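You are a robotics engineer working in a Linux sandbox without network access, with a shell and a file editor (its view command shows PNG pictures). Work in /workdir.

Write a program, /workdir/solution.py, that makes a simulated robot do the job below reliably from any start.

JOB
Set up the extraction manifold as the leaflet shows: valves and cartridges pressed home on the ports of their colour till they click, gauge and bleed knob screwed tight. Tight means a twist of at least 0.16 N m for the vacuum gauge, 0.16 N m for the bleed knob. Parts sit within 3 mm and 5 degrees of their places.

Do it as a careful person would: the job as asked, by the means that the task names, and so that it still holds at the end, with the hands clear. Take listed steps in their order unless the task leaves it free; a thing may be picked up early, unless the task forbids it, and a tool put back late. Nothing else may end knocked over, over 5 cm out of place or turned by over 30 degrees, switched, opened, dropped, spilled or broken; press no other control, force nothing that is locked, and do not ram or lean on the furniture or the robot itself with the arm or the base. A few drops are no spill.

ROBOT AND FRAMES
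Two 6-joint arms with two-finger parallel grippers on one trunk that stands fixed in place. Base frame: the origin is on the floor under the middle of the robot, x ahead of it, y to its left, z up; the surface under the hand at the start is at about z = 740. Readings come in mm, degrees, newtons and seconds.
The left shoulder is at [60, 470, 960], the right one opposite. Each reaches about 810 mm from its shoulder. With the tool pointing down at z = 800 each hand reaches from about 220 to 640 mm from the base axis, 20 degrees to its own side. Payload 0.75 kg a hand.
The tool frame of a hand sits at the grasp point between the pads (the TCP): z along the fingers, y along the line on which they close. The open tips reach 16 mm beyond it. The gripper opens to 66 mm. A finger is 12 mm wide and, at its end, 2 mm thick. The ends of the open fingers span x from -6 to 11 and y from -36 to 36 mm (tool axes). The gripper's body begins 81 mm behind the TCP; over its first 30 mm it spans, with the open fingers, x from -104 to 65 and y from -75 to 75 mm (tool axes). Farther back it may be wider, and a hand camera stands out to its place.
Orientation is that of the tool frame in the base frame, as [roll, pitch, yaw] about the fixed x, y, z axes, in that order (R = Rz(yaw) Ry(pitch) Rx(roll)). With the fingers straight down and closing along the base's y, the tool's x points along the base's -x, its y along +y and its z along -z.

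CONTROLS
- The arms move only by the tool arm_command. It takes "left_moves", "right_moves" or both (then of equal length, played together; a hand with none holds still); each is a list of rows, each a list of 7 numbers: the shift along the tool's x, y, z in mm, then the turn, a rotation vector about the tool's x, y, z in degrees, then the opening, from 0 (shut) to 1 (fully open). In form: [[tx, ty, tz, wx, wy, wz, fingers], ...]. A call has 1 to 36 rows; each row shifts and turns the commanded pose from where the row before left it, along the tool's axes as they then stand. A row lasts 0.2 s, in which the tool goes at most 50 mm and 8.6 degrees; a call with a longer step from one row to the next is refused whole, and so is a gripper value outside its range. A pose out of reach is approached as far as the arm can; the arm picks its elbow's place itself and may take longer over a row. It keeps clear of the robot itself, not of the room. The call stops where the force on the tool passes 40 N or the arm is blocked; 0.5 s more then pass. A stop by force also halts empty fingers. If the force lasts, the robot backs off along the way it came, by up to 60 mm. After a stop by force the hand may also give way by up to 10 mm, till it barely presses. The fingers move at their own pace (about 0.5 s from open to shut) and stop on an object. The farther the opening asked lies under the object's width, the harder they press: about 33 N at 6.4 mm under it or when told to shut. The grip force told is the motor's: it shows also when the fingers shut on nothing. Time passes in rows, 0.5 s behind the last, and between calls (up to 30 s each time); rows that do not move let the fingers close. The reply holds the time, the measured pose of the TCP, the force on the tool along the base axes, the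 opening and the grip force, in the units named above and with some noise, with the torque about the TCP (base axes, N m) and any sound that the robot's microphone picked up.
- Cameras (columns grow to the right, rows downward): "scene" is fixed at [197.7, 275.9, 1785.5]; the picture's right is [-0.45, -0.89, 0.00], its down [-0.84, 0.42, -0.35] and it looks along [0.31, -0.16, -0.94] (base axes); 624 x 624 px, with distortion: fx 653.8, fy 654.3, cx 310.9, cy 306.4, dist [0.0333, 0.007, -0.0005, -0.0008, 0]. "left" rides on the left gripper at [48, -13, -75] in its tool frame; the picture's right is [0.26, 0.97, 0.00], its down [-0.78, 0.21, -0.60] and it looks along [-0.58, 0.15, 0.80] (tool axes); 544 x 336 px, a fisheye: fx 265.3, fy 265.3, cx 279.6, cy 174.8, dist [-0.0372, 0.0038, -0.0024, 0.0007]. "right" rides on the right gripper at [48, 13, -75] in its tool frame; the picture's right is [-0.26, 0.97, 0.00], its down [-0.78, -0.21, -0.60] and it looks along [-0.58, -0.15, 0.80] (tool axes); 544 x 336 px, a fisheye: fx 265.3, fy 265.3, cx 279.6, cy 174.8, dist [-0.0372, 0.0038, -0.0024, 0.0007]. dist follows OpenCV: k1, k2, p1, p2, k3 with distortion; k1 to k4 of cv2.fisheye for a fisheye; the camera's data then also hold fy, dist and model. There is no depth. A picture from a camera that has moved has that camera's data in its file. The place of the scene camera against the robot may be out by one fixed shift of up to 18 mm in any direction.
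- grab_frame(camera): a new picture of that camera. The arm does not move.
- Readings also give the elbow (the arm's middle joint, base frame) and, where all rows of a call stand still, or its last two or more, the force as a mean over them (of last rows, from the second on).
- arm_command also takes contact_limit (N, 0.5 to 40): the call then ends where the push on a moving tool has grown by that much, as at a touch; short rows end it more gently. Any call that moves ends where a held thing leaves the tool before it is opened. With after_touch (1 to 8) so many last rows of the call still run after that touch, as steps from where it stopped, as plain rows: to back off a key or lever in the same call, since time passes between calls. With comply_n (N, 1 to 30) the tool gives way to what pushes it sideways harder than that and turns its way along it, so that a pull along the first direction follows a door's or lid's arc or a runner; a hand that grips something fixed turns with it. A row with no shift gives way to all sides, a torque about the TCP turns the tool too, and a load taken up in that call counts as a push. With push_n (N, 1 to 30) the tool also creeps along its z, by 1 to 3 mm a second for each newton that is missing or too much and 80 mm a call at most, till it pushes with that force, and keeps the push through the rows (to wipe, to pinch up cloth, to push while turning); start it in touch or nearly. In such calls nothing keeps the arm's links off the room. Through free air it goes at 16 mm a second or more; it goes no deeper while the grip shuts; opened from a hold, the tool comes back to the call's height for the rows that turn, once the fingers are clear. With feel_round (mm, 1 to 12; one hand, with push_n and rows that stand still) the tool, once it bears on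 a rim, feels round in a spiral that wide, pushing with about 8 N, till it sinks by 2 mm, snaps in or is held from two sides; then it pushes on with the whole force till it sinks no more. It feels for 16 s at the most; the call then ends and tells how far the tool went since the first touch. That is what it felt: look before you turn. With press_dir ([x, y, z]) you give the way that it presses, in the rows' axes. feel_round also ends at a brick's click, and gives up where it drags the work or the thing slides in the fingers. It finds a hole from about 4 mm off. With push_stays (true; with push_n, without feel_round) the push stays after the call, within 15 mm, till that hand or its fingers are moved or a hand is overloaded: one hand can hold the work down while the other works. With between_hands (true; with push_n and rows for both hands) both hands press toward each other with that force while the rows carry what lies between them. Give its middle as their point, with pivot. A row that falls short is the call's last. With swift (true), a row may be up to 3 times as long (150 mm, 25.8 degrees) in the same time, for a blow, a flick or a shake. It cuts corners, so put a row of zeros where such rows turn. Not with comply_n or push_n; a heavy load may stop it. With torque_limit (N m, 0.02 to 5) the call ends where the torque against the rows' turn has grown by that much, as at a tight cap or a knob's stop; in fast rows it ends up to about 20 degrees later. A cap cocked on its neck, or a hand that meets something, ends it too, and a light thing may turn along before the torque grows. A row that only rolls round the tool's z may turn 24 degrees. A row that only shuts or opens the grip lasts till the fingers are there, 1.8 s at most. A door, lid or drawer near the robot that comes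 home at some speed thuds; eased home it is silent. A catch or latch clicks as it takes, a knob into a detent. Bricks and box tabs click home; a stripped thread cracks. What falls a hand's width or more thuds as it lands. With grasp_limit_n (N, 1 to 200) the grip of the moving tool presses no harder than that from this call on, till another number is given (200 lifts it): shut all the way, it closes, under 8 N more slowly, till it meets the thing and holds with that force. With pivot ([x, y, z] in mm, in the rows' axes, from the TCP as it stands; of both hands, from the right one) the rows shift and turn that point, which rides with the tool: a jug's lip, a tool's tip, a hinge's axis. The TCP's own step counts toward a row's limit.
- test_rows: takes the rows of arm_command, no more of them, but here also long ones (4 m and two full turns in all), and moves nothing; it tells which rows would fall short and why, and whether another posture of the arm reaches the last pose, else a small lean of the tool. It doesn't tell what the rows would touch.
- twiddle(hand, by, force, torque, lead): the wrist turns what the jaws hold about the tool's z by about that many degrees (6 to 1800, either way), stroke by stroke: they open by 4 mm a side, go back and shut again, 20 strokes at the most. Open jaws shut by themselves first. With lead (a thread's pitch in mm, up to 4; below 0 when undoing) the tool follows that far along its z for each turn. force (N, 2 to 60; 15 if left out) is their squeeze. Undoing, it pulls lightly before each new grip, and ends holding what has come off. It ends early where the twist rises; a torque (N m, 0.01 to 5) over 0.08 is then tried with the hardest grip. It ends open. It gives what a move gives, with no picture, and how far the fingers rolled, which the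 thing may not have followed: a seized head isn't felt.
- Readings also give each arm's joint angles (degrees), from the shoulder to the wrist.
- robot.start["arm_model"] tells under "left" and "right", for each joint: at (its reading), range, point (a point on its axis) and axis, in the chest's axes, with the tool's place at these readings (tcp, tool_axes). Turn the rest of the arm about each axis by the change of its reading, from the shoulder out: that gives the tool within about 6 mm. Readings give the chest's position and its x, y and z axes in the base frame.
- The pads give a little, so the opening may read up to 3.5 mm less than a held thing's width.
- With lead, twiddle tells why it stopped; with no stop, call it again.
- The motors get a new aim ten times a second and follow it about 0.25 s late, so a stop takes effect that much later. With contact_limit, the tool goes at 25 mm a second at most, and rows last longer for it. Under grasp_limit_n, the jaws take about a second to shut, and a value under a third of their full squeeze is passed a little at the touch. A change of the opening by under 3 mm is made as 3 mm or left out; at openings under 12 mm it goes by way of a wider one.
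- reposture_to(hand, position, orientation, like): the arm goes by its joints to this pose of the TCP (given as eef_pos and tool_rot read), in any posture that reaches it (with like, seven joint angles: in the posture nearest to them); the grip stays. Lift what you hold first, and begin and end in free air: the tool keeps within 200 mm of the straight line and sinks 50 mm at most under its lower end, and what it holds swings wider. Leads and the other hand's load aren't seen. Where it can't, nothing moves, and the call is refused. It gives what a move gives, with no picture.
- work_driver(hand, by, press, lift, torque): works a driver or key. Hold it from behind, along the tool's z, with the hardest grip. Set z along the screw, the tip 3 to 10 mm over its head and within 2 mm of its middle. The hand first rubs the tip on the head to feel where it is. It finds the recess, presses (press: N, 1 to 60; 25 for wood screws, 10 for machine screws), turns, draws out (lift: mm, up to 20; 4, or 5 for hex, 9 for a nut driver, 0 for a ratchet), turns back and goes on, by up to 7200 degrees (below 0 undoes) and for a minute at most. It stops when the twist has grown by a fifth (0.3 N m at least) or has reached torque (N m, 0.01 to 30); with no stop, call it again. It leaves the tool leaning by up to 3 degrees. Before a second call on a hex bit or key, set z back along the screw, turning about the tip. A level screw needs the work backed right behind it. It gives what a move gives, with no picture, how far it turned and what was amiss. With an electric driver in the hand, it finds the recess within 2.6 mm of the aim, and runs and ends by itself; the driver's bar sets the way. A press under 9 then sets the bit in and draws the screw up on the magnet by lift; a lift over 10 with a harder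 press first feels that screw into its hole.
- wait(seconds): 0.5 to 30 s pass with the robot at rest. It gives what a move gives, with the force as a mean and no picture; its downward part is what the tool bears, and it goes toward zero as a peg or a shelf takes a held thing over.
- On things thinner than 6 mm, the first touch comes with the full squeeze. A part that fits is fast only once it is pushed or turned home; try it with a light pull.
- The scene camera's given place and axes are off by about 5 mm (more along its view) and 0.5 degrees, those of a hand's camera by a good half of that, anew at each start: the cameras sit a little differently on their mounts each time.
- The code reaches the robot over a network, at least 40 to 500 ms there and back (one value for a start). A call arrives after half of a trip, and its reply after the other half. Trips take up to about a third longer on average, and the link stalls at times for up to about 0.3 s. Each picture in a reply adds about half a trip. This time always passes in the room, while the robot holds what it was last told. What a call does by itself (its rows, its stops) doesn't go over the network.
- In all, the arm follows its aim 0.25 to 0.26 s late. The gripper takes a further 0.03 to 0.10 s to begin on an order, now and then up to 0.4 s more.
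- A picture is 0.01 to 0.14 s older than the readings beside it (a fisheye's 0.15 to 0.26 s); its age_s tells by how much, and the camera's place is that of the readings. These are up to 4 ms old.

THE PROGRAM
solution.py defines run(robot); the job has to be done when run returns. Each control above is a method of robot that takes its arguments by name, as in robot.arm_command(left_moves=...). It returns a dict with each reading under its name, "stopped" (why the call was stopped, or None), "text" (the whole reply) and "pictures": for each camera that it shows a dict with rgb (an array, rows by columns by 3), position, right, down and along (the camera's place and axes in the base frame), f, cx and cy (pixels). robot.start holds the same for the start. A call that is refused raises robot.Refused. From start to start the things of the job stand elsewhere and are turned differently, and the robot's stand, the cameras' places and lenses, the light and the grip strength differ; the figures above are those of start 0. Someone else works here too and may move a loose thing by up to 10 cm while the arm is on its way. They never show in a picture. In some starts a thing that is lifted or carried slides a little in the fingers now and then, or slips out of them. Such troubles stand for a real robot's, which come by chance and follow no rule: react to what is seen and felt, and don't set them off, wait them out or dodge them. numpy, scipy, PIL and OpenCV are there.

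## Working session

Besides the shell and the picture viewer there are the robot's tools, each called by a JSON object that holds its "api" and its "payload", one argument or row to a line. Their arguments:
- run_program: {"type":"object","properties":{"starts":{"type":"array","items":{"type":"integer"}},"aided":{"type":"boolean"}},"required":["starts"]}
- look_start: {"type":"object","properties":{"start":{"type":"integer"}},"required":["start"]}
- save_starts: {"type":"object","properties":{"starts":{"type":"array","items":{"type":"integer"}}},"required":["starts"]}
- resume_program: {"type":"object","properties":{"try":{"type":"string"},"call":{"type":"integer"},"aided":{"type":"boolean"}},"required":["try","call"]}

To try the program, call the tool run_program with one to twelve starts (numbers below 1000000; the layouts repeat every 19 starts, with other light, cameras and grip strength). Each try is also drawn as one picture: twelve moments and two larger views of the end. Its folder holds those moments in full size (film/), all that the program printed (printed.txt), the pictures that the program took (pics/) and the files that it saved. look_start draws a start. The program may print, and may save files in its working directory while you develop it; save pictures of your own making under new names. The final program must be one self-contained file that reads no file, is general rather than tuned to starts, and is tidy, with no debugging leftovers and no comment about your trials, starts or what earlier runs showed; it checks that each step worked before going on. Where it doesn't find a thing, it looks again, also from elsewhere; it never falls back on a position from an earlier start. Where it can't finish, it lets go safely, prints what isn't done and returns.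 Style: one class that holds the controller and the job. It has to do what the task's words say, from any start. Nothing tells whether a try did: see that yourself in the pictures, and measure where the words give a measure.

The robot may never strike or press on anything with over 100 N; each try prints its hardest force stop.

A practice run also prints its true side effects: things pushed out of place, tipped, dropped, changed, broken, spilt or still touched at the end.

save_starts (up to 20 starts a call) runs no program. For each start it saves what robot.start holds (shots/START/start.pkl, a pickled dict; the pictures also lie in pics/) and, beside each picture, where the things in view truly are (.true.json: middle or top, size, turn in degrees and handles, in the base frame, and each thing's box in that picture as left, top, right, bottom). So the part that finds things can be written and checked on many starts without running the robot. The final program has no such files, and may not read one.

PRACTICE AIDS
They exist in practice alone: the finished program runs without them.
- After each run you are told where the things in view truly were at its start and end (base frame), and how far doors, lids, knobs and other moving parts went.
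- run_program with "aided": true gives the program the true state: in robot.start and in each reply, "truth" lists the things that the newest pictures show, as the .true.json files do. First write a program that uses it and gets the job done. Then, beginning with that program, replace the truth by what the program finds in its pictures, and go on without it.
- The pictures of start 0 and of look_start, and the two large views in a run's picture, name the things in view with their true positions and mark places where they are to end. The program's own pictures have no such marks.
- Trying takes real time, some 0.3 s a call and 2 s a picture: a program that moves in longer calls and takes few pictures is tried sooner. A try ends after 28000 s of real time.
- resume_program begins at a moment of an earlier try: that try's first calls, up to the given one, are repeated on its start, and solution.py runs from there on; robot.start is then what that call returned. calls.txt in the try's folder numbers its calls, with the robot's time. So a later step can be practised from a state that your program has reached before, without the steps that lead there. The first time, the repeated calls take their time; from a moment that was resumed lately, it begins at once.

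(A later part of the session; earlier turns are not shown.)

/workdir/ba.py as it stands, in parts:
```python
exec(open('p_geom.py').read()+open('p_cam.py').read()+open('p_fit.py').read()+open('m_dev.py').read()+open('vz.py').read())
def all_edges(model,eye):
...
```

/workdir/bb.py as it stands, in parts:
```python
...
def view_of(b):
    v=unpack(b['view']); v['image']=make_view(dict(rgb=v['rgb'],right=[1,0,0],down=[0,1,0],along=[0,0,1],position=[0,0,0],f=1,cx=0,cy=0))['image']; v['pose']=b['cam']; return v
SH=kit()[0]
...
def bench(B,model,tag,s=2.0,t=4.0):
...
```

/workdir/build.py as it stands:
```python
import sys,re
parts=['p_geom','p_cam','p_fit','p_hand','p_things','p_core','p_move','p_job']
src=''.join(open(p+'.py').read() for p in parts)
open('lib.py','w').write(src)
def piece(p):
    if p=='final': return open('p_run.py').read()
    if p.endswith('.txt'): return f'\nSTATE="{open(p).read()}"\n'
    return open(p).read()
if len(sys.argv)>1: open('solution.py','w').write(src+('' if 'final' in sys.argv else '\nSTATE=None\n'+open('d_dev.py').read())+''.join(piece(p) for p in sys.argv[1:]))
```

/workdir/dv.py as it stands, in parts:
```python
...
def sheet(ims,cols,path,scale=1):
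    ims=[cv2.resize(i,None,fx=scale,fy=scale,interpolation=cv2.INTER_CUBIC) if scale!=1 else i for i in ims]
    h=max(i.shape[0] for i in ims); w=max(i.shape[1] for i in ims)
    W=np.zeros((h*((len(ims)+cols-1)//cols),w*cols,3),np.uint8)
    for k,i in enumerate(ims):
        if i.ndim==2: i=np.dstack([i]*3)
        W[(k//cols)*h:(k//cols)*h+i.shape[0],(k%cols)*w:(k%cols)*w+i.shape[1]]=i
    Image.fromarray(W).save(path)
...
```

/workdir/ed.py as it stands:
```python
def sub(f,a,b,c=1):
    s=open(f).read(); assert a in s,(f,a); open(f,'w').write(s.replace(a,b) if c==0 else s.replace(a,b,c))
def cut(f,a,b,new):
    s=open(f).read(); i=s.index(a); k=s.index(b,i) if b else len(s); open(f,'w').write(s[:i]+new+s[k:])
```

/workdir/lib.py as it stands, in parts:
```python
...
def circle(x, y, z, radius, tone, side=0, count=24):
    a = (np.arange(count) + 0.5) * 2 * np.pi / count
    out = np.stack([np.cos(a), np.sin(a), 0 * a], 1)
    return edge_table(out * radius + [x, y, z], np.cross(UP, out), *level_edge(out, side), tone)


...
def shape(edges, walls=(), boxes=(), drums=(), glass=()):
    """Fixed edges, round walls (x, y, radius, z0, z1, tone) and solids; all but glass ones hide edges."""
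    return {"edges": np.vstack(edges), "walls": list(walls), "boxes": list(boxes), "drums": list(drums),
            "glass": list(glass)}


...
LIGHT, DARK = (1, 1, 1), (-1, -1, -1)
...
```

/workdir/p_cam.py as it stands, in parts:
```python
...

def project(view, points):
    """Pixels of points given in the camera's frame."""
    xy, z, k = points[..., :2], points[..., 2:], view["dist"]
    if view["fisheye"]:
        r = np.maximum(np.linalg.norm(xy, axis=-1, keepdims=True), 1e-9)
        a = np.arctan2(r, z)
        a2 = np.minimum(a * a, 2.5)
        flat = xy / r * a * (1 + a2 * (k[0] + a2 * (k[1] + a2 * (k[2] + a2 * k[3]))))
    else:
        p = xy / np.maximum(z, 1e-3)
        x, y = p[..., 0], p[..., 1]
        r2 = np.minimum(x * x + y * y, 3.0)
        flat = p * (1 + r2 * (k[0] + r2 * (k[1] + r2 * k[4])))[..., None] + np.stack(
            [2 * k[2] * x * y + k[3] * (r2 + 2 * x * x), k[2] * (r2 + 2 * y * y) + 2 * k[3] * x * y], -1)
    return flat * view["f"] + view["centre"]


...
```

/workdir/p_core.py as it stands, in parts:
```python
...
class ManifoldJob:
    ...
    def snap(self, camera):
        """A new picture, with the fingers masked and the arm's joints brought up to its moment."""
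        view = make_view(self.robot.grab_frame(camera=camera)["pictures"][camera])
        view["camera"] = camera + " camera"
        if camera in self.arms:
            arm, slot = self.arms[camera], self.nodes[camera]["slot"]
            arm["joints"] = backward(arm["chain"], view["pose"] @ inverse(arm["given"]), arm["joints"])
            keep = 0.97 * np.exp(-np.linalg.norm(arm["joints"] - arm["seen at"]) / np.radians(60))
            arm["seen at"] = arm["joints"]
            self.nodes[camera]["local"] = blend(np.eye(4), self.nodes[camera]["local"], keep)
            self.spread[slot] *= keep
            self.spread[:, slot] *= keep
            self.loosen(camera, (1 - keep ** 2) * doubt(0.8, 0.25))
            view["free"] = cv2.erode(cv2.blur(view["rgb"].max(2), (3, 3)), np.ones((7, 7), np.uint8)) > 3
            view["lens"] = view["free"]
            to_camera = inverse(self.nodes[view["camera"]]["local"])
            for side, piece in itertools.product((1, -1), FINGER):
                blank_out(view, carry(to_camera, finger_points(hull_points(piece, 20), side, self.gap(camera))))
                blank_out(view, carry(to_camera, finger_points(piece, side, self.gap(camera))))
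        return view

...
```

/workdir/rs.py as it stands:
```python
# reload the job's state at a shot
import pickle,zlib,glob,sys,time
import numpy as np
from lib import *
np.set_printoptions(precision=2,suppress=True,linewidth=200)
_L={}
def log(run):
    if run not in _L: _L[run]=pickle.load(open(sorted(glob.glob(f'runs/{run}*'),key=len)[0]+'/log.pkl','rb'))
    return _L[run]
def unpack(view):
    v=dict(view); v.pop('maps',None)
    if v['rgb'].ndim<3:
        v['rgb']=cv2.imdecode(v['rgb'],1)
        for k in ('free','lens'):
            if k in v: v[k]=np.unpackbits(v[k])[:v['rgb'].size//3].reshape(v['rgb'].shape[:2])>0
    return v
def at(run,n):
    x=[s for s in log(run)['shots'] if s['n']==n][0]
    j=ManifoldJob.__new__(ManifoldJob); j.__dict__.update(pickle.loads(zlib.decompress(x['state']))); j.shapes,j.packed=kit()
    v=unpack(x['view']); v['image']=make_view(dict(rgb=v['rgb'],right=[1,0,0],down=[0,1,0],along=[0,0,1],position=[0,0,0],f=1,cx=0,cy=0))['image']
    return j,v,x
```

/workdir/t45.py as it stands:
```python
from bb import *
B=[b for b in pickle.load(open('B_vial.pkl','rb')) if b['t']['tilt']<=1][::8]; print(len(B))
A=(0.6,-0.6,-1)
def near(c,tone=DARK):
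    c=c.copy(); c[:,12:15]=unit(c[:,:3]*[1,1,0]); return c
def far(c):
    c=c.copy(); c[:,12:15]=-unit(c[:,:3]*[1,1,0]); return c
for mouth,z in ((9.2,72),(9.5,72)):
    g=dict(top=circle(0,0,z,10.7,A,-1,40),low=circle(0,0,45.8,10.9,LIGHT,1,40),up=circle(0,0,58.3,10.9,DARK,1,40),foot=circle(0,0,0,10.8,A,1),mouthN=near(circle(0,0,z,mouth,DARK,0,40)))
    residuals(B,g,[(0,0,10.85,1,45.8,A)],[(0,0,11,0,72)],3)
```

```bash
cd /workdir && python3 - <<'E'
from ed import *
sub('p_core.py','''            view["free"] = cv2.erode(cv2.blur(view["rgb"].max(2), (3, 3)), np.ones((7, 7), np.uint8)) > 3
            view["lens"] = view["free"]
''','''            view["free"] = view["lens"] = lit_area(view["rgb"])
''')
sub('p_cam.py','''def project(view''','''def lit_area(rgb):
    """The part of a picture that the lens fills."""
    mask = np.zeros(rgb.shape[:2], np.uint8)
    cv2.fillConvexPoly(mask, cv2.convexHull(cv2.findNonZero(np.uint8(cv2.blur(rgb.max(2), (5, 5)) > 12))), 1)
    return cv2.erode(mask, np.ones((7, 7), np.uint8)) > 0


def project(view''')
sub('bb.py',"v['pose']=b['cam']; return v","v['pose']=b['cam']; new=lit_area(v['rgb']); v['free']=(v['free']|~v['lens'])&new; return v")
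E
python3 build.py; cat > t46.py <<'E'
from bb import *
exec(open('vz.py').read())
B=[b for b in pickle.load(open('B_vial.pkl','rb'))][7::76]
ims=[]
for b in B:
    v=view_of(b); im=(255*(v['rgb']/255.)**.6).astype(np.uint8); im[~v['lens'],0]=200; im[~lit_area(v['rgb']),2]=200; ims.append(cv2.resize(im,None,fx=.6,fy=.6))
sheet(ims,3,'v/a.png')
E
python3 t46.py; sed -i 's/((9.2,72),(9.5,72))/((9.1,72),)/' t45.py; python3 t45.py
```

```text
39
  top: miss -0.28 iqr 0.29 found 0.99 good 0.89 n 15
  low: miss 0.00 iqr 0.09 found 0.93 good 0.87 n 18
  up: miss 0.28 iqr 0.25 found 0.99 good 0.95 n 13
  mouthN: miss -0.12 iqr 0.18 found 0.99 good 0.92 n 15
  wall0: miss -0.41 iqr 0.53 found 0.97 good 0.66 n 41
  foot: miss -0.44 iqr 0.62 found 0.85 good 0.50 n 10
```

View /workdir/v/a.png

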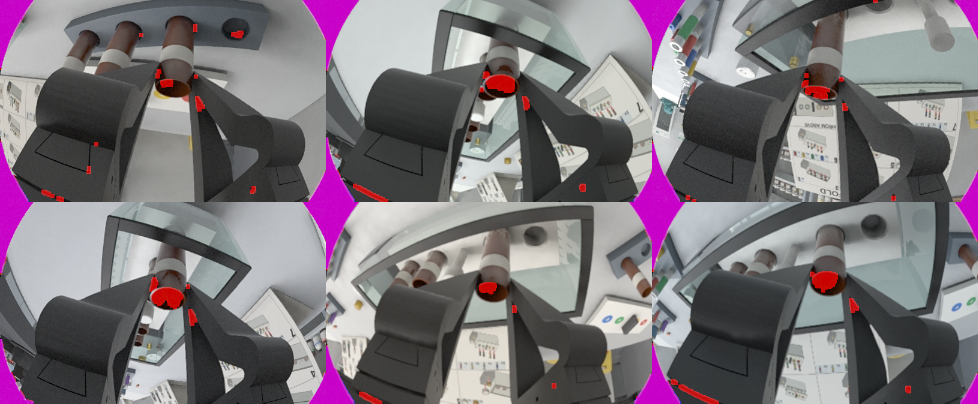

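```bash
cd /workdir && cat > t44.py <<'E'
from bb import *
B=pickle.load(open('B_vial.pkl','rb')); B=[b for i,b in enumerate(B) if i%4==0 or b['t']['tilt']>=4]
def vial(tone,n=40,foot=True,low=1):
    edges = [circle(0, 0, 72, 10.7, tone, -1,n), circle(0, 0, 45.8, 10.9, LIGHT, 1,n), circle(0, 0, 58.3, 10.9, DARK, 1,n), circle(0,0,72,9.1,DARK,1,n)]
    if foot: edges.append(circle(0, 0, 0, 10.7, tone, 1))
    return shape(edges, [(0, 0, 10.8, low, 45.8, tone)], drums=[(0, 0, 11, 0, 72)])
A=(0.6,-0.6,-1)
bench(B,vial(A),'amber+mouth'); bench(B,vial(A,60),'n60'); bench(B,vial(A,60,False),'n60 nofoot'); bench(B,vial((0.2,-0.8,-1),60),'n60 tone2'); bench(B,vial(DARK,60),'n60 dark')
E
time python3 t44.py
```

```text
amber+mouth n 149 share 0.81 | small tilts: |e|>1.5 0.00 >2.5 0.00 mean 0.00 | big (49): |e|>1.5 0.02 >2.5 0.00 mean -0.54
n60 n 149 share 0.83 | small tilts: |e|>1.5 0.00 >2.5 0.00 mean 0.03 | big (49): |e|>1.5 0.00 >2.5 0.00 mean -0.46
n60 nofoot n 149 share 0.85 | small tilts: |e|>1.5 0.01 >2.5 0.01 mean 0.10 | big (49): |e|>1.5 0.04 >2.5 0.00 mean -0.51
n60 tone2 n 149 share 0.83 | small tilts: |e|>1.5 0.00 >2.5 0.00 mean 0.06 | big (49): |e|>1.5 0.00 >2.5 0.00 mean -0.46
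n60 dark n 149 share 0.80 | small tilts: |e|>1.5 0.01 >2.5 0.00 mean 0.01 | big (49): |e|>1.5 0.00 >2.5 0.00 mean -0.51
real	1m12.172s
user	2m17.121s
sys	0m5.066s
```

```bash
cd /workdir && ls && wc -l p_*.py && cat p_job.py
```

```text
B_cartridge.pkl
B_gauge.pkl
B_knob.pkl
B_lid.pkl
B_rack.pkl
B_valve.pkl
B_vial.pkl
G.pkl
ba.py
bb.py
build.py
bx.py
d_dev.py
dv.py
ed.py
fits.pkl
lag.pkl
lib.py
m_dev.py
mounts.pkl
old
p_cam.py
p_core.py
p_fit.py
p_geom.py
p_hand.py
p_job.py
p_move.py
p_things.py
pics
pr.py
rs.py
runs
shots
show.py
sm.py
solution.py
start0
t1.py
t10.py
t11.py
t12.py
t13.py
t14.py
t15.py
t16.py
t17.py
t18.py
t19.py
t2.py
t20.py
t21.py
t22.py
t23.py
t24.py
t25.py
t26.py
t27.py
t28.py
t3.py
t30.py
t31.py
t32.py
t33.py
t34.py
t35.py
t36.py
t37.py
t4.py
t40.py
t41.py
t42.py
t43.py
t44.py
t45.py
t46.py
t5.py
t6.py
t7.py
t8.py
t9.py
t_ortho.py
v
vz.py
x1.py
x10.py
x11.py
x12.py
x13.py
x14.py
x15.py
x16.py
x17.py
x18.py
x2.py
x3.py
x4.py
x5.py
x6.py
x7.py
x8.py
x9.py
xall.py
xbase.py
   73 p_cam.py
  218 p_core.py
  216 p_fit.py
  144 p_geom.py
   81 p_hand.py
  384 p_job.py
  198 p_move.py
  113 p_things.py
 1427 total

    # ------------------------------------------------------------ finding things

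    def survey(self):
        for hand in HANDS:
            self.park(hand)
            for opening in (FULL_GAP, 30):
                self.set_fingers(hand, opening)
                self.sight_fingers(hand)
        view = self.snap("scene")
        for name, hand in OWNERS.items():
            if not self.find(view, name, hand):
                raise Trouble(f"the {name} was not found")

    def look(self, hand, *names):
        """Measures things in a new picture of a hand's camera, the held one first. Gives those that were seen."""
        view, held, seen = self.snap(hand), self.held(hand), []
        if held:
            self.loosen(held, self.slip(held, 0.1, 0.15))
            if self.measure(view, held, leeway=self.slip(held, 2.0, 4.0)):
                seen.append(held)
        return seen + [name for name in names if self.measure(view, name, leeway=2 * PLAY)]

    # ------------------------------------------------------------ planning a hold

    def room(self, goal, gap, places):
        """The least distance from the hand to the table and to the things at these places."""
        points = carry(goal, hand_points(gap))
        return min([points[:, 2].min() - TABLE] + [distance_to(self.shapes[name], carry(inverse(pose), points))
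                                                   for name, pose in places.items()
                                                   if np.linalg.norm((pose - goal)[:3, 3]) < 330])

    def rate_hold(self, hand, point, heading, lean, lift, gap, places):
        goal = pinch_pose(point, heading, lean)
        stretch = max(self.stretch(hand, goal), self.stretch(hand, shifted(goal, UP * lift)))
        bend = min(self.bend(hand, backed_off(goal, height)) for height in (0, 60, 120))
        if stretch > REACH or bend < 11:
            return -100.0
        way = point - self.arms[hand]["chain"]["shoulder"]
        askew = abs(wrap(heading - np.degrees(np.arctan2(way[1], way[0]))))
        return min(self.room(goal, gap, places), 7) - 0.02 * askew - 0.08 * max(stretch - EASY_REACH, 0) - 0.25 * max(22 - bend, 0)

    def plan(self, hand, name, mouth, depth):
        """Picks the lean and both headings with most room and least lean, for taking a thing into a socket."""
        kind, source, target = kind_of(name), self.pose(name), shifted(mouth, -depth * UP)
        places = {other: self.pose(other) for other in self.things() if other != name}
        swing = (-WRING, 0, WRING) if self.is_plugged(name) else (0,)
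        options = []
        for lean in range(kind["lean"], 62, 4):
            def taking(heading):
                return min(self.rate_hold(hand, carry(source, UP * kind["at"]), heading + more, lean, 0 if more else 20,
                                          kind["width"] + kind["spare"], places) for more in swing)

            def leaving(heading):
                return self.rate_hold(hand, carry(target, UP * kind["at"]), heading, lean, depth + kind["hover"],
                                      kind["width"] + kind["spare"], places)

            if name == "lid":
                pairs = [(yaw_of(source) + side, yaw_of(target) + side) for side in (90, -90)]
            elif name == "rack":
                pairs = [(heading + wrap(yaw_of(source) - yaw_of(target), 180), heading) for heading in range(-70, 71, 5)]
            else:
                pairs = [[max(range(-85, 86, 5), key=rate) for rate in (taking, leaving)]]
            options += [(taking(first) + leaving(second) - 0.08 * lean, lean, first, second) for first, second in pairs]
        score, lean, first, second = max(options)
        if score < -20:
            raise Trouble(f"the {name} is out of reach")
        return {**kind, "lean": lean, "from": first - yaw_of(source), "to": second, "score": score}

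    def arc(self, hand, name):
        """The lean and the two headings between which the hand has room to turn a thing on its stud."""
        kind, places = kind_of(name), {other: self.pose(other) for other in self.things() if other != name}
        point = carry(self.pose("tank"), (*STUDS[name][:2], BLOCK_TOP + kind["at"]))
        options = []
        for lean in range(20, 45, 4):
            for first in range(0, 90, 5):
                last = first
                while last < first + 95 and self.has_room(hand, point, last, lean, kind["width"] + 7, places):
                    last += 5
                options.append((last - first - 0.3 * lean, lean, first, last - 5))
        return max(options)[1:]

    def has_room(self, hand, point, heading, lean, gap, places):
        goal = pinch_pose(point, heading, lean)
        return self.stretch(hand, goal) < EASY_REACH + 15 and self.bend(hand, goal) > 15 and self.room(goal, gap, places) > 2.5

    # ------------------------------------------------------------ picking up and putting down

    def is_plugged(self, name):
        return self.marks(name)[0] == "lid" and name != "lid"

    def marks(self, name):
        """What to measure in order to know where a thing is."""
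        parent = self.nodes[name]["parent"]
        if parent in ("stand", "tray"):
            return [parent]
        if parent == "lid" or parent and "valve" in parent:
            return ["lid", name]
        return [name] if parent is None or name == "lid" else ["tank", name]

    def pick(self, hand, name, hold):
        marks, plugged = self.marks(name), self.is_plugged(name)

        def goal():
            return pinch_pose(carry(self.pose(name), UP * hold["at"]), hold["from"] + yaw_of(self.pose(name)), hold["lean"])

        def look():
            if not self.look(hand, *marks):
                self.lost.add(marks[0])
                raise Trouble(f"the {marks[0]} is not where it was")

        above = height_of(self.shapes[name]) - hold["at"] + 14
        self.travel(hand, backed_off(goal(), above + 70), opening=FULL_GAP)
        look()
        self.glide(hand, self.drawn_in(hand, backed_off(goal(), above + 25)), pace=15)
        look()
        self.glide(hand, self.drawn_in(hand, backed_off(goal(), above), REACH + 8), pace=15, opening=hold["width"] + hold["spare"])
        look()
        self.glide(hand, goal(), pace=8)
        self.look(hand, *marks)
        self.settle(hand, goal(), within=1.0, tries=3)
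        self.trim(hand, goal(), within=0.6, tries=4)
        self.set_fingers(hand, 0, grasp_limit_n=200)
        if abs(self.gap(hand) - hold["width"] + 1.2) > 3:
            self.lost.add(marks[0])
            raise Trouble(f"the {name} is not in the fingers")
        mouth = shifted(self.pose(name), UP * hold["entry"])
        self.hand_to(name, hand, doubt([0.5, 0.5, 0.3], [0.5, 0.5, 1.5]))
        self.holds[hand] = hold
        self.look(hand)
        if plugged:
            self.wring_out(hand, mouth)
        self.rise(hand, 20)
        self.look(hand)

    def wring_out(self, hand, mouth):
        """Draws a part out of a port by turning it to and fro; a plain pull would lift the lid."""
        start, angle = self.pose(hand), 0
        for attempt in range(4):
            poses = []
            for turn_to in (WRING, -WRING, WRING, -WRING, 0):
                poses += [twisted(start, np.r_[0, 0, 7 + attempt, 0, 0, np.radians(between)], mouth[:3, 3])
                          for between in np.linspace(angle, turn_to, 2 + abs(turn_to - angle) // 7)[1:]]
                angle = turn_to
            self.follow(hand, poses)
            self.loosen("lid", PLAY)
            if self.pose(self.held(hand))[2, 3] > mouth[2, 3] + 2 and self.measure(self.snap(hand), "lid", 0.72):
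                return
        raise Trouble(f"the {self.held(hand)} does not come out of its port")

    def fetch(self, hand, name, base, mouth, depth):
        """Takes a thing in hand, so held that it can go that deep into a socket of a base thing."""
        if self.held(hand) != name:
            self.park(OTHER[hand])
            hold = self.plan(hand, name, self.pose(base) @ frame(mouth), depth)
            if base == "tank":
                self.rehearse(hand, hold, mouth)
            self.pick(hand, name, hold)

    def rehearse(self, hand, hold, mouth):
        """Measures the tank with the empty hand from where the held thing will hide it."""
        for back, rise in ((70, 40), (35, 0), (0, 0)):
            point = carry(self.pose("tank"), mouth) + UP * (hold["at"] + hold["hover"] + rise)
            goal = pinch_pose(point, hold["to"], hold["lean"])
            self.travel(hand, shifted(goal, -back * unit(goal[:3, 2] * [1, 1, 0])), opening=FULL_GAP)
            self.look(hand, "tank")

    def goal_for(self, hand, base, at):
        """The tool's pose at which the held thing is at a place on a base; a round thing is turned to suit the hold."""
        name, target = self.held(hand), self.pose(base) @ frame(at)
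        back = inverse(self.nodes[name]["local"])
        off = self.holds[hand]["to"] - heading_of(target @ back)
        return target @ upright((0, 0, 0), {"lid": 0, "rack": 180 * np.rint(off / 180)}.get(name, off)) @ back

    def place_on(self, name, base):
        return carry(inverse(self.pose(base)), self.pose(name)[:3, 3])

    def set_in(self, hand, base, mouth, marks):
        """Brings the held thing over a socket and sinks it in lightly, as deep as it needs to be guided."""
        name, hold = self.held(hand), self.holds[hand]

        def goal(height, aside=(0, 0, 0)):
            return shifted(self.goal_for(hand, base, mouth), UP * height + aside)

        def height():
            return self.place_on(name, base)[2] - mouth[2]

        clear = max(TABLE + RIM + 12 - carry(self.pose(base), mouth)[2], 0) if base == "rack" else 0
        self.travel(hand, backed_off(goal(hold["hover"] + clear), 60))
        self.look(hand, *marks)
        for hover in sorted({hold["hover"] + clear, hold["hover"]}, reverse=True):
            self.glide(hand, self.drawn_in(hand, goal(hover), REACH + 8), pace=12)
            self.look(hand, *marks)
        for ahead, across in ((0, 0), (-1, 0), (1, 0), (0, 1), (0, -1), (-2, 0), (2, 0), (-3, 0), (3, 0)):
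            aside = carry(upright((0, 0, 0), hold["to"]), (1.2 * ahead, 1.2 * across, 0))
            self.glide(hand, goal(5, aside), pace=4)
            self.look(hand, *marks)
            foot = self.nodes[name]["local"][:3, 3]
            self.creep(hand, foot, carry(goal(2, aside), foot) - carry(self.pose(hand), foot))
            self.trim(hand, goal(2, aside), foot, within=0.45)
            for _ in range(5):
                before = height()
                by = (carry(goal(0, aside), foot) - carry(self.pose(hand), foot)) * (0.7 if before > 0 else 0.3)
                self.creep(hand, foot, np.append(by[:2], -2.5 if before > 0.5 else -4.0))
                if height() < -hold["entry"] or before - height() < 0.4 and before < 1.5:
                    break
            for push in range(3, hold["push"] + 1, 2):
                if height() > -hold["entry"]:
                    self.press(hand, shifted(self.pose(hand), -0.5 * UP), push)
            self.look(hand, *marks)
            if height() < -0.75 * hold["entry"] and np.linalg.norm((self.place_on(name, base) - mouth)[:2]) < 6:
                return
        raise Trouble(f"the {name} does not go into its place")

    def lower(self, hand, base, seat):
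        """Lets the held thing down its guide until it rests on its seat."""
        name = self.held(hand)
        for height in (40, 12, 3, -3):
            if self.place_on(name, base)[2] > seat[2] + height + 2:
                aim = np.append(self.place_on(name, base)[:2] + np.array(seat[:2]), 2 * seat[2] + 2 * height) / 2
                self.glide(hand, self.goal_for(hand, base, aim), pace=6)

    def let_go(self, hand, base):
        name, hold = self.held(hand), self.holds[hand]
        self.press(hand, self.pose(hand), 0)
        self.hand_to(name, base, doubt(0.8, 1.5))
        self.loosen(self.marks(name)[0] if self.is_plugged(name) else base, PLAY)
        self.set_fingers(hand, hold["width"] + hold["spare"])
        self.withdraw(hand, slant=self.is_plugged(name))

    def withdraw(self, hand, slant=False):
        start = self.pose(hand)
        self.glide(hand, self.drawn_in(hand, shifted(start, -55 * start[:3, 2] if slant else 45 * UP)), pace=8)
        self.glide(hand, self.drawn_in(hand, backed_off(start, 100)), opening=FULL_GAP)

    def spot(self, hand, name, marks):
        """Measures a thing that was put down, from other sides too if it is not seen at once."""
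        for side in (0, 25, -25):
            if side:
                top = carry(self.pose(name), UP * height_of(self.shapes[name]))
                self.travel(hand, backed_off(pinch_pose(top, heading_of(start) + side, 28), 100))
            else:
                start = self.pose(hand)
            view = self.snap(hand)
            for mark in marks:
                self.measure(view, mark, leeway=2 * PLAY)
            if self.measure(view, name, 0.55, leeway=doubt(2.0, 2.0)):
                return
        self.lost.add(name)
        raise Trouble(f"the {name} is not to be seen in its place")

    def check(self, hand, name, base, seat, marks):
        """Objects unless a thing that was put down sits upright on its seat."""
        self.spot(hand, name, marks)
        local = inverse(self.pose(base)) @ self.pose(name)
        miss = local[:3, 3] - seat
        if np.linalg.norm(miss[:2]) > 5 or miss[2] > 3 or np.linalg.norm(local[:2, 2]) > np.radians(6):
            raise Trouble(f"the {name} does not sit right")

    # ------------------------------------------------------------ the leaflet's steps

    def put(self, name, base, seat, depth):
        """Stands a thing on a seat that lies so deep in its guide."""
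        hand, mouth, marks = "left", seat + depth * UP, ["tank", base][:1 + (base != "tank")]
        self.fetch(hand, name, base, mouth, depth)
        self.set_in(hand, base, mouth, marks)
        self.lower(hand, base, seat)
        self.let_go(hand, base)
        self.check(hand, name, base, seat, marks)

    def screw(self, name):
        """Sets the knob or gauge on its stud and turns it, stroke by stroke, till it stands against the slipping pads."""
        hand, kind, mouth = "right", kind_of(name), np.append(STUDS[name][:2], THREAD_TOP)
        if self.nodes[name]["parent"] != "tank":
            self.fetch(hand, name, "tank", mouth, kind["entry"])
            self.set_in(hand, "tank", mouth, ["tank"])
            self.press(hand, self.pose(hand), 0)
            self.hand_to(name, "tank", doubt([0.5, 0.5, 1.5], 1.0))
        lean, last, first = self.arc(hand, name)
        gap, grip = kind["width"] + 7, 1000 * SLIP_TWIST / (PAD_FRICTION * kind["width"])

        def at(heading):
            return pinch_pose(self.pose(name)[:3, 3] + UP * kind["at"], heading, lean)

        def sweep(a, b):
            return [at(heading) for heading in np.linspace(a, b, 2 + int(abs(b - a) / 7.4))[1:]]

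        def stroke(squeeze):
            """Goes back open and turns forward. Gives the twist at the end, as the last joint feels it."""
            stopped = self.follow(hand, [gap, *sweep(last, first), None, 0 if squeeze else gap, *sweep(first, last)],
                                  relax=False, grasp_limit_n=squeeze or grip)
            way = self.read_pose(hand)[:3, 2]
            return [] if stopped else [self.now[hand + "_wrist_torque"] @ way / way[2]]

        def height():
            self.loosen("tank", doubt([0.3, 0.3, 0], [0, 0, 0.1]))
            self.loosen(name, doubt([0.1, 0.1, 0.8], 0.2))
            if name not in self.look(hand, "tank", name):
                self.look(hand, "tank", name)
            return self.place_on(name, "tank")[2] - THREAD_FOOT

        self.set_fingers(hand, gap)
        self.follow(hand, sweep(heading_of(self.pose(hand)), first))
        height()
        self.follow(hand, sweep(first, last))
        idle = np.mean(stroke(0) + stroke(0) + stroke(0) or 0)
        for _ in range(int(900 / (first - last))):
            left = height()
            twists = sum((stroke(grip if left < 1.5 else 12) for _ in range(4)), [])
            print(name, round(left, 1), round(grip), round(idle, 2), np.round(twists - idle, 2).tolist(), self.true(name))
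            if left < 1.5 and len(twists) > 2 and np.median(twists[-3:]) - idle > 1.4 * TIGHT:
                break
            grip *= 1.2 if left < 0.3 else 1
        else:
            raise Trouble(f"the {name} does not get tight")
        self.set_fingers(hand, gap)
        self.withdraw(hand)

    def plug(self, name):
        """Presses a valve or cartridge home; one that the right hand can't take there, it leaves in the blue port for the left."""
        colour, part = name.split()

        def socket(colour):
            return ("lid", np.array([PORTS[colour], 0, LID_TOP])) if part == "valve" else (colour + " valve", VALVE_TOP * UP)

        hand = "left" if PORTS[colour] < 0 else "right"
        if hand == "left" and self.held(hand) != name and not self.is_plugged(name):
            base, mouth = socket("blue")
            self.fetch("right", name, base, mouth, TIP)
            self.set_in("right", base, mouth, ["lid"])
            self.let_go("right", base)
            self.check("right", name, base, mouth - UP * kind_of(name)["entry"], ["lid"])
        base, mouth = socket(colour)
        self.fetch(hand, name, base, mouth, TIP)
        self.set_in(hand, base, mouth, ["lid"])
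        start = self.pose(hand)
        for push in range(11, 38, 3):
            stopped = self.press(hand, shifted(start, UP * (self.pose(hand)[2, 3] - start[2, 3] - 1)), push)
            print("push", push, self.now[hand + "_contact_force"], self.place_on(name, base) - mouth)
            if stopped or "snap" in self.now["text"]:
                break
        clicked = "snap" in self.now["text"]
        self.let_go(hand, base)
        if not clicked:
            raise Trouble(f"the {name} did not click")
        self.add(name, base, frame(mouth - TIP * UP), doubt(0.2, 0.3))

    def steps(self):
        """What the leaflet asks for, in its order: a description and how to do it."""
        steps = [("rack into the tank", self.put, "rack", "tank", FLOOR * UP, RIM - FLOOR)]
        for number, x in enumerate(sorted(PORTS.values(), reverse=True)):
            steps.append((f"vial {number + 1} into the rack", self.put_vial, f"vial {number + 1}", x))
        steps += [(f"{name} screwed tight", self.screw, name) for name in ("knob", "gauge")]
        steps.append(("lid onto the tank", self.put, "lid", "tank", (RIM - LID_LIP) * UP, LID_LIP))
        return steps + [(f"{colour} {part} pressed home", self.plug, f"{colour} {part}")
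                        for part in ("valve", "cartridge") for colour in ("yellow", "red", "green", "blue")]

    def put_vial(self, name, x):
        along = np.sign((inverse(self.pose("tank")) @ self.pose("rack"))[0, 0])
        self.put(name, "rack", np.array([x * along, 0, HOLE_FLOOR]), RACK_TOP - 1.5 - HOLE_FLOOR)

    def recover(self):
        """After trouble: takes the hands up and clear, and looks for whatever is missing."""
        for hand in HANDS:
            if self.pose(hand)[2, 3] < TABLE + 240:
                if not self.held(hand):
                    self.set_fingers(hand, min(self.gap(hand) + 8, FULL_GAP))
                self.glide(hand, self.drawn_in(hand, shifted(self.pose(hand), 60 * UP)), pace=8)
        for name in sorted(self.lost):
            for hand in HANDS:
                self.park(hand)
            if name not in OWNERS or not self.find(self.snap("scene"), name, OWNERS[name]):
                raise Trouble(f"the {name} was not found")
            self.lost.remove(name)

    def attempt(self, action, *arguments):
        for tries_left in (3, 2, 1, 0):
            try:
                self.recover() if tries_left < 3 else None
                return action(*arguments)
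            except Trouble as trouble:
                print(f"Trouble: {trouble}.")
                if not tries_left:
                    raise
```

```bash
cd /workdir && cat p_things.py && cat build.py xall.py d_dev.py
```

```text
# ---------------------------------------------------------------- the kit (origin in the middle of each foot, z up)

LIGHT, DARK = (1, 1, 1), (-1, -1, -1)
HUES = {"red": (1, -0.55, -0.45), "yellow": (0.55, 0.35, -0.9), "green": (-0.9, 0.85, 0.05), "blue": (-0.7, -0.25, 0.95)}
ON_WHITE = {"red": (-0.3, -1, -1), "yellow": (-0.1, -0.35, -1), "green": (-1, -0.5, -0.85), "blue": (-1, -0.7, -0.15)}
BRASS = HUES["yellow"]
PORTS = {"red": -75.0, "yellow": -35.0, "green": 35.0, "blue": 75.0}
ROW = (-69.0, -23.0, 23.0, 69.0)
FLOOR, RIM, BLOCK_TOP, THREAD_FOOT, STUD_TOP, THREAD_TOP = 11.0, 104.0, 47.3, 49.5, 58.0, 60.0
LID_TOP, LID_LIP, RACK_TOP, HOLE_FLOOR, VALVE_TOP, TIP = 19.0, 6.0, 30.0, 5.0, 31.0, 10.0
STUDS = {"knob": (143.5, -33.3, 3.55), "gauge": (143.5, 33.0, 4.4)}


def inside_out(edges):
    """The same edges with the tone on their other side."""
    return edges * np.repeat([1, 1, -1, 1, 1, 1], 3)


def dark_slab(x0, x1, y0, y1, top):
    sides = (x0, x1, y0, y1)
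    return shape([oblong(*sides, top, DARK, -1), oblong(*sides, 0, DARK, 1), oblong(*sides, top, LIGHT, 1),
                  posts(*sides, 0, top, DARK)], boxes=[(*sides, 0, top)])


def tank_shape():
    outer, inner, block = (-108, 108, -48.2, 48.2), (-100, 100, -40.2, 40.2), (108, 166.8, -49.6, 49.6)
    edges = [oblong(*outer, RIM, DARK, -1), oblong(*outer, RIM - 1.9, DARK, 1), oblong(*inner, RIM, LIGHT, 1),
             oblong(*inner, RIM - 1.9, LIGHT, -1), oblong(*block, BLOCK_TOP, DARK, -1), oblong(*block, 0, DARK, 1),
             posts(*block, 0, BLOCK_TOP, DARK)]
    for x, y, radius in STUDS.values():
        edges += [circle(x, y, STUD_TOP, radius, BRASS, -1, 14), circle(x, y, BLOCK_TOP, radius, BRASS, 1, 14)]
    studs = [(*stud, BLOCK_TOP, STUD_TOP) for stud in STUDS.values()]
    glass = [(-108, -100, -48, 48, 0, RIM), (100, 108, -48, 48, 0, RIM), (-108, 108, -48, -40, 0, RIM),
             (-108, 108, 40, 48, 0, RIM)]
    seal = [(*wall[:4], RIM - 1.9, RIM) for wall in glass]
    return shape(edges, [(*stud, BRASS) for stud in studs], [(*block, 0, BLOCK_TOP)] + seal, studs, glass)


def rack_shape():
    edges = [oblong(-98, 98, -38, 38, RACK_TOP, LIGHT)] + [circle(x, 0, RACK_TOP - 1.5, 11.6, DARK) for x in PORTS.values()]
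    return shape(edges, (), [(-98, 98, -38, 38, 0, RACK_TOP - 1.5)], [(0, 0, 5.5, RACK_TOP, 82), (0, 0, 8.5, 64, 82)])


def lid_shape():
    handle = (-6.8, 6.8, -24.5, 24.5)
    edges = [oblong(-111, 111, -51, 51, LID_TOP, LIGHT), oblong(*handle, 40.3, DARK, -1),
             oblong(*handle, LID_TOP, DARK, 1), posts(*handle, LID_TOP, 40.3, DARK)]
    for colour, x in PORTS.items():
        edges += [circle(x, 0, LID_TOP, 13.25, ON_WHITE[colour]), inside_out(circle(x, 0, LID_TOP, 4.1, ON_WHITE[colour], 0, 10))]
    return shape(edges, boxes=[(*handle, LID_TOP, 40), (-111, 111, -51, 51, 8, LID_TOP)])


def vial_shape():
    edges = [circle(0, 0, 72, 10.8, DARK, -1), circle(0, 0, 45.8, 10.9, LIGHT, 1), circle(0, 0, 58.3, 10.9, DARK, 1),
             circle(0, 0, 0, 10.8, DARK, 1)]
    return shape(edges, [(0, 0, 10.85, 58.3, 72, DARK), (0, 0, 10.85, 1, 45.8, DARK)], drums=[(0, 0, 11, 0, 72)])


def valve_shape(colour):
    hue = HUES[colour]
    edges = [circle(0, 0, 31, 8.3, hue, -1, 32), circle(0, 0, 31, 8.3, LIGHT, 1, 32), circle(0, 0, 30.3, 2.5, DARK, 0, 8),
             circle(0, 0, 10.1, 8.38, hue, 1, 32)]
    return shape(edges, [(0, 0, 8.38, 10.1, 31, hue)], drums=[(0, 0, 8.4, 10, 31)])


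def cartridge_shape(colour):
    hue = HUES[colour]
    edges = [circle(0, 0, 75, 10.55, LIGHT), circle(0, 0, 75, 5.9, DARK, 0, 16), circle(0, 0, 33.2, 8.03, hue, 1, 32),
             inside_out(circle(0, 0, 63.9, 8.03, hue, 1, 32))]
    return shape(edges, [(0, 0, 8.03, 33.2, 63.9, hue)], drums=[(0, 0, 8.0, 10, 75), (0, 0, 10.5, 73, 75)])


def gauge_shape():
    edges = [circle(0, 0, 33, 19.45, LIGHT, 0, 40), circle(0, 0, 33, 1.9, DARK, 0, 10), circle(0, 0, 14.45, 22, LIGHT, 1, 32)]
    return shape(edges, drums=[(0, 0, 22, 14.5, 33)])


def knob_shape():
    return shape([circle(0, 0, 19, 12.6, BRASS, -1, 32), circle(0, 0, 0, 12.6, BRASS, 1, 32)],
                 [(0, 0, 12.8, 0, 19, BRASS)], drums=[(0, 0, 13, 0, 19)])


def kit():
    """Every thing's shape, and for those packed in a holder, the holder and the place in it."""
    things = {"tank": tank_shape(), "rack": rack_shape(), "lid": lid_shape(), "gauge": gauge_shape(), "knob": knob_shape(),
              "stand": dark_slab(-95.3, 95.3, -20.8, 20.8, 17.7), "tray": dark_slab(-90, 90, -47.2, 47.2, 17.6)}
    packed = {}
    for number, (x, valve, cartridge) in enumerate(zip(ROW, ("yellow", "blue", "red", "green"), ("green", "red", "blue", "yellow"))):
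        for name, model, holder, at in ((f"vial {number + 1}", vial_shape(), "stand", (x, 0, 6)),
                                        (f"{valve} valve", valve_shape(valve), "tray", (x, -25, 9)),
                                        (f"{cartridge} cartridge", cartridge_shape(cartridge), "tray", (x, 25, 9))):
            things[name], packed[name] = model, (holder, at)
    return things, packed


OWNERS = {"tank": "left", "rack": "left", "stand": "left", "lid": "left", "tray": "right", "gauge": "right", "knob": "right"}
# How each kind of thing is handled. at, width: where it is pinched. lean: the hand's least. spare: extra opening on
# the way in and out. hover: where it waits over its socket's mouth. entry: how deep it goes to stand, under that push.
FIELDS = ("at", "width", "weight", "lean", "spare", "hover", "entry", "push")
KINDS = {kind: dict(zip(FIELDS, values)) for kind, values in {
    "rack": (73, 16.0, 2.5, 16, 12, 13, 5.0, 0),
    "vial": (64, 22.0, 0.2, 16, 10, 14, 4.0, 3),
    "knob": (12, 26.0, 0.1, 16, 10, 14, 1.4, 5),
    "gauge": (23, 44.0, 0.6, 16, 9, 14, 4.5, 5),
    "lid": (31, 13.5, 4.3, 16, 12, 14, 4.5, 0),
    "valve": (24, 16.8, 0.0, 20, 16, 12, 2.8, 9),
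    "cartridge": (30, 16.0, 0.1, 20, 16, 12, 2.3, 9)}.items()}


def kind_of(name):
    return next(KINDS[word] for word in name.split() if word in KINDS)
import sys,re
parts=['p_geom','p_cam','p_fit','p_hand','p_things','p_core','p_move','p_job']
src=''.join(open(p+'.py').read() for p in parts)
open('lib.py','w').write(src)
def piece(p):
    if p=='final': return open('p_run.py').read()
    if p.endswith('.txt'): return f'\nSTATE="{open(p).read()}"\n'
    return open(p).read()
if len(sys.argv)>1: open('solution.py','w').write(src+('' if 'final' in sys.argv else '\nSTATE=None\n'+open('d_dev.py').read())+''.join(piece(p) for p in sys.argv[1:]))
def job(j):
    if not STATE: j.survey(); j.k=0; j.mark('surveyed')
    for text,*action in j.steps()[j.k:]:
        j.attempt(*action); j.k+=1; j.mark(text)
    for h in HANDS: j.park(h)
    j.snap('scene')
def run(robot): guarded(robot,job,STATE)

import pickle, base64, time, zlib
np.set_printoptions(precision=1,suppress=True,linewidth=200)
def overlay(view,items,scale=2):
    im=cv2.resize((255*(view['rgb']/255.)**.8).astype(np.uint8),None,fx=scale,fy=scale,interpolation=cv2.INTER_CUBIC)
    for model,pose in items:
        t,px,n=draw_outline(view,model,pose)
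        if not len(t): continue
        miss,found=find_edges(view,px,n,t[:,15:],1.5)
        for p,m,f in zip(px,miss,found):
            cv2.circle(im,tuple(np.rint(((p+.5)*scale-.5)*16).astype(int)),16,(0,255,0) if f and abs(m)<1 else (255,0,255),-1,cv2.LINE_AA,4)
    return im
class Spy:
    def __init__(s,robot): s.r=robot; s.n=0; s.start=robot.start; s.Refused=robot.Refused; s.truth=robot.start.get('truth'); s.calls=[]
    def __getattr__(s,k):
        def f(**kw):
            r=getattr(s.r,k)(**kw); s.n+=1
            if r.get('truth'): s.truth=r['truth']
            s.calls.append((s.n,k,kw,{a:b for a,b in r.items() if a!='pictures'}))
            if k!='grab_frame':
                ex=[l for l in r['text'].split('\n') if l and not l.startswith(('left_','right_','time','chest','left joints','right joints','stops so far','stopped in'))]
                if ex or r['stopped']: print(f'   [{s.n}] t={r["time"]} stopped={r["stopped"]}',ex)
            return r
        return f
TN={'vial':'amber vial','rack':'vial rack','lid':'manifold lid','valve':'flow valve','cartridge':'extraction cartridge','gauge':'vacuum gauge','knob':'bleed knob','tank':'glass vacuum tank'}
class Dev(ManifoldJob):
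    def __init__(s,robot,state=None):
        robot=Spy(robot); s.shots=[]
        if state:
            s.__dict__.update(pickle.loads(zlib.decompress(base64.b64decode(state)))); s.robot=robot; robot.n=s.n0; [s.__dict__.setdefault(k,v) for k,v in dict(holds={},lost=set(),wrong=[]).items()]; s.shapes,s.packed=kit()
            for a in s.arms.values(): a.setdefault('bias',np.zeros(6)); p=a['chain']['points']; a['chain']['links']=(np.linalg.norm(p[2]-p[1]),np.linalg.norm(p[4]-p[2]))
            if 'left_eef_pos' in robot.start: s.take_in(robot.start)
        else: ManifoldJob.__init__(s,robot)
    def state(s):
        d={k:v for k,v in s.__dict__.items() if k not in('robot','shots','shapes','packed','view')}; d['now']={k:v for k,v in s.now.items() if k!='pictures'}; d['n0']=s.robot.n; return d
    def mark(s,tag):
        open(f'state_{s.robot.n}.txt','w').write(base64.b64encode(zlib.compress(pickle.dumps(s.state()))).decode()); print(f'== MARK {tag} call {s.robot.n} t={s.now["time"]}')
    def snap(s,camera):
        v=ManifoldJob.snap(s,camera); s.shots.append(dict(n=s.robot.n,view={k:(cv2.imencode('.png',x)[1] if k=='rgb' else np.packbits(x) if k in('free','lens') else x) for k,x in v.items() if k!='image'},state=zlib.compress(pickle.dumps(s.state())),truth=s.robot.truth,items=[])); return v
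    def true(s,name):
        k=[v for a,v in TN.items() if a in name]; T=[t for t in s.robot.truth or [] if k and t['name']==k[0]]
        if not T: return ''
        c=carry(s.pose(name),UP*height_of(s.shapes[name])/2); t=min(T,key=lambda t:np.linalg.norm(c-t['centre']))
        return f"true {t['centre']} yaw {t['yaw']} tilt {t['tilt']} z {t['foot_top_z']} est-true {c-t['centre']}"
    def measure(s,view,name,least=0.6,model=None,leeway=None):
        global locate
        got=[]; keep=locate
        def spy(*a):
            got.append(keep(*a)); return got[-1]
        model=model or s.outline(view,name); locate=spy; cam=view['camera']; a=inverse(s.pose(cam))@s.pose(name); c0=s.pose(cam)
        ok=ManifoldJob.measure(s,view,name,least,model,leeway); locate=keep; f=got[-1]
        b=inverse(s.pose(cam))@s.pose(name); d=gap_between(c0@a,c0@b)
        print(f"  [{s.robot.n}] {cam[:5]} {name}: {'ok' if ok else 'FAIL'}",*[f and f"{f['share']:.2f}/{f['count']}/s{f['surprise']:.0f}" for f in got],d[:3],np.degrees(d[3:]), s.true(name) if name in s.shapes and (s.nodes[name]['parent'] in HANDS or not ok) else '')
        s.shots[-1]['items'].append((name,model,b if ok or not f else inverse(c0)@f['pose'],ok,view['free']))
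        return ok
    def plan(s,*a):
        h=ManifoldJob.plan(s,*a); print('plan',a[1],{k:round(float(v),1) for k,v in h.items()}); return h
    def tell(s,tag,hand,goal=None):
        p=s.pose(hand); n=s.held(hand)
        print(f"[{s.robot.n}] {tag}: t={s.now['time']} pinch",carry(p,PINCH),'miss',None if goal is None else carry(goal,PINCH)-carry(p,PINCH),'F',s.now.get(hand+'_mean force',s.now[hand+'_contact_force']),'T',s.now[hand+'_wrist_torque'],'gap',s.gap(hand),s.now[hand+'_grasp_force'])
    def done(s):
        for x in s.shots: x['items']=[(a,b,c,d,np.packbits(e)) for a,b,c,d,e in x['items']]
        pickle.dump(dict(shots=s.shots,calls=s.robot.calls),open('log.pkl','wb'))
def guarded(robot,f,state=None):
    j=Dev(robot,state)
    try: f(j)
    except Exception:
        import traceback; print(traceback.format_exc()[-900:])
    j.mark('end'); j.done(); print('\n'*3000)
```

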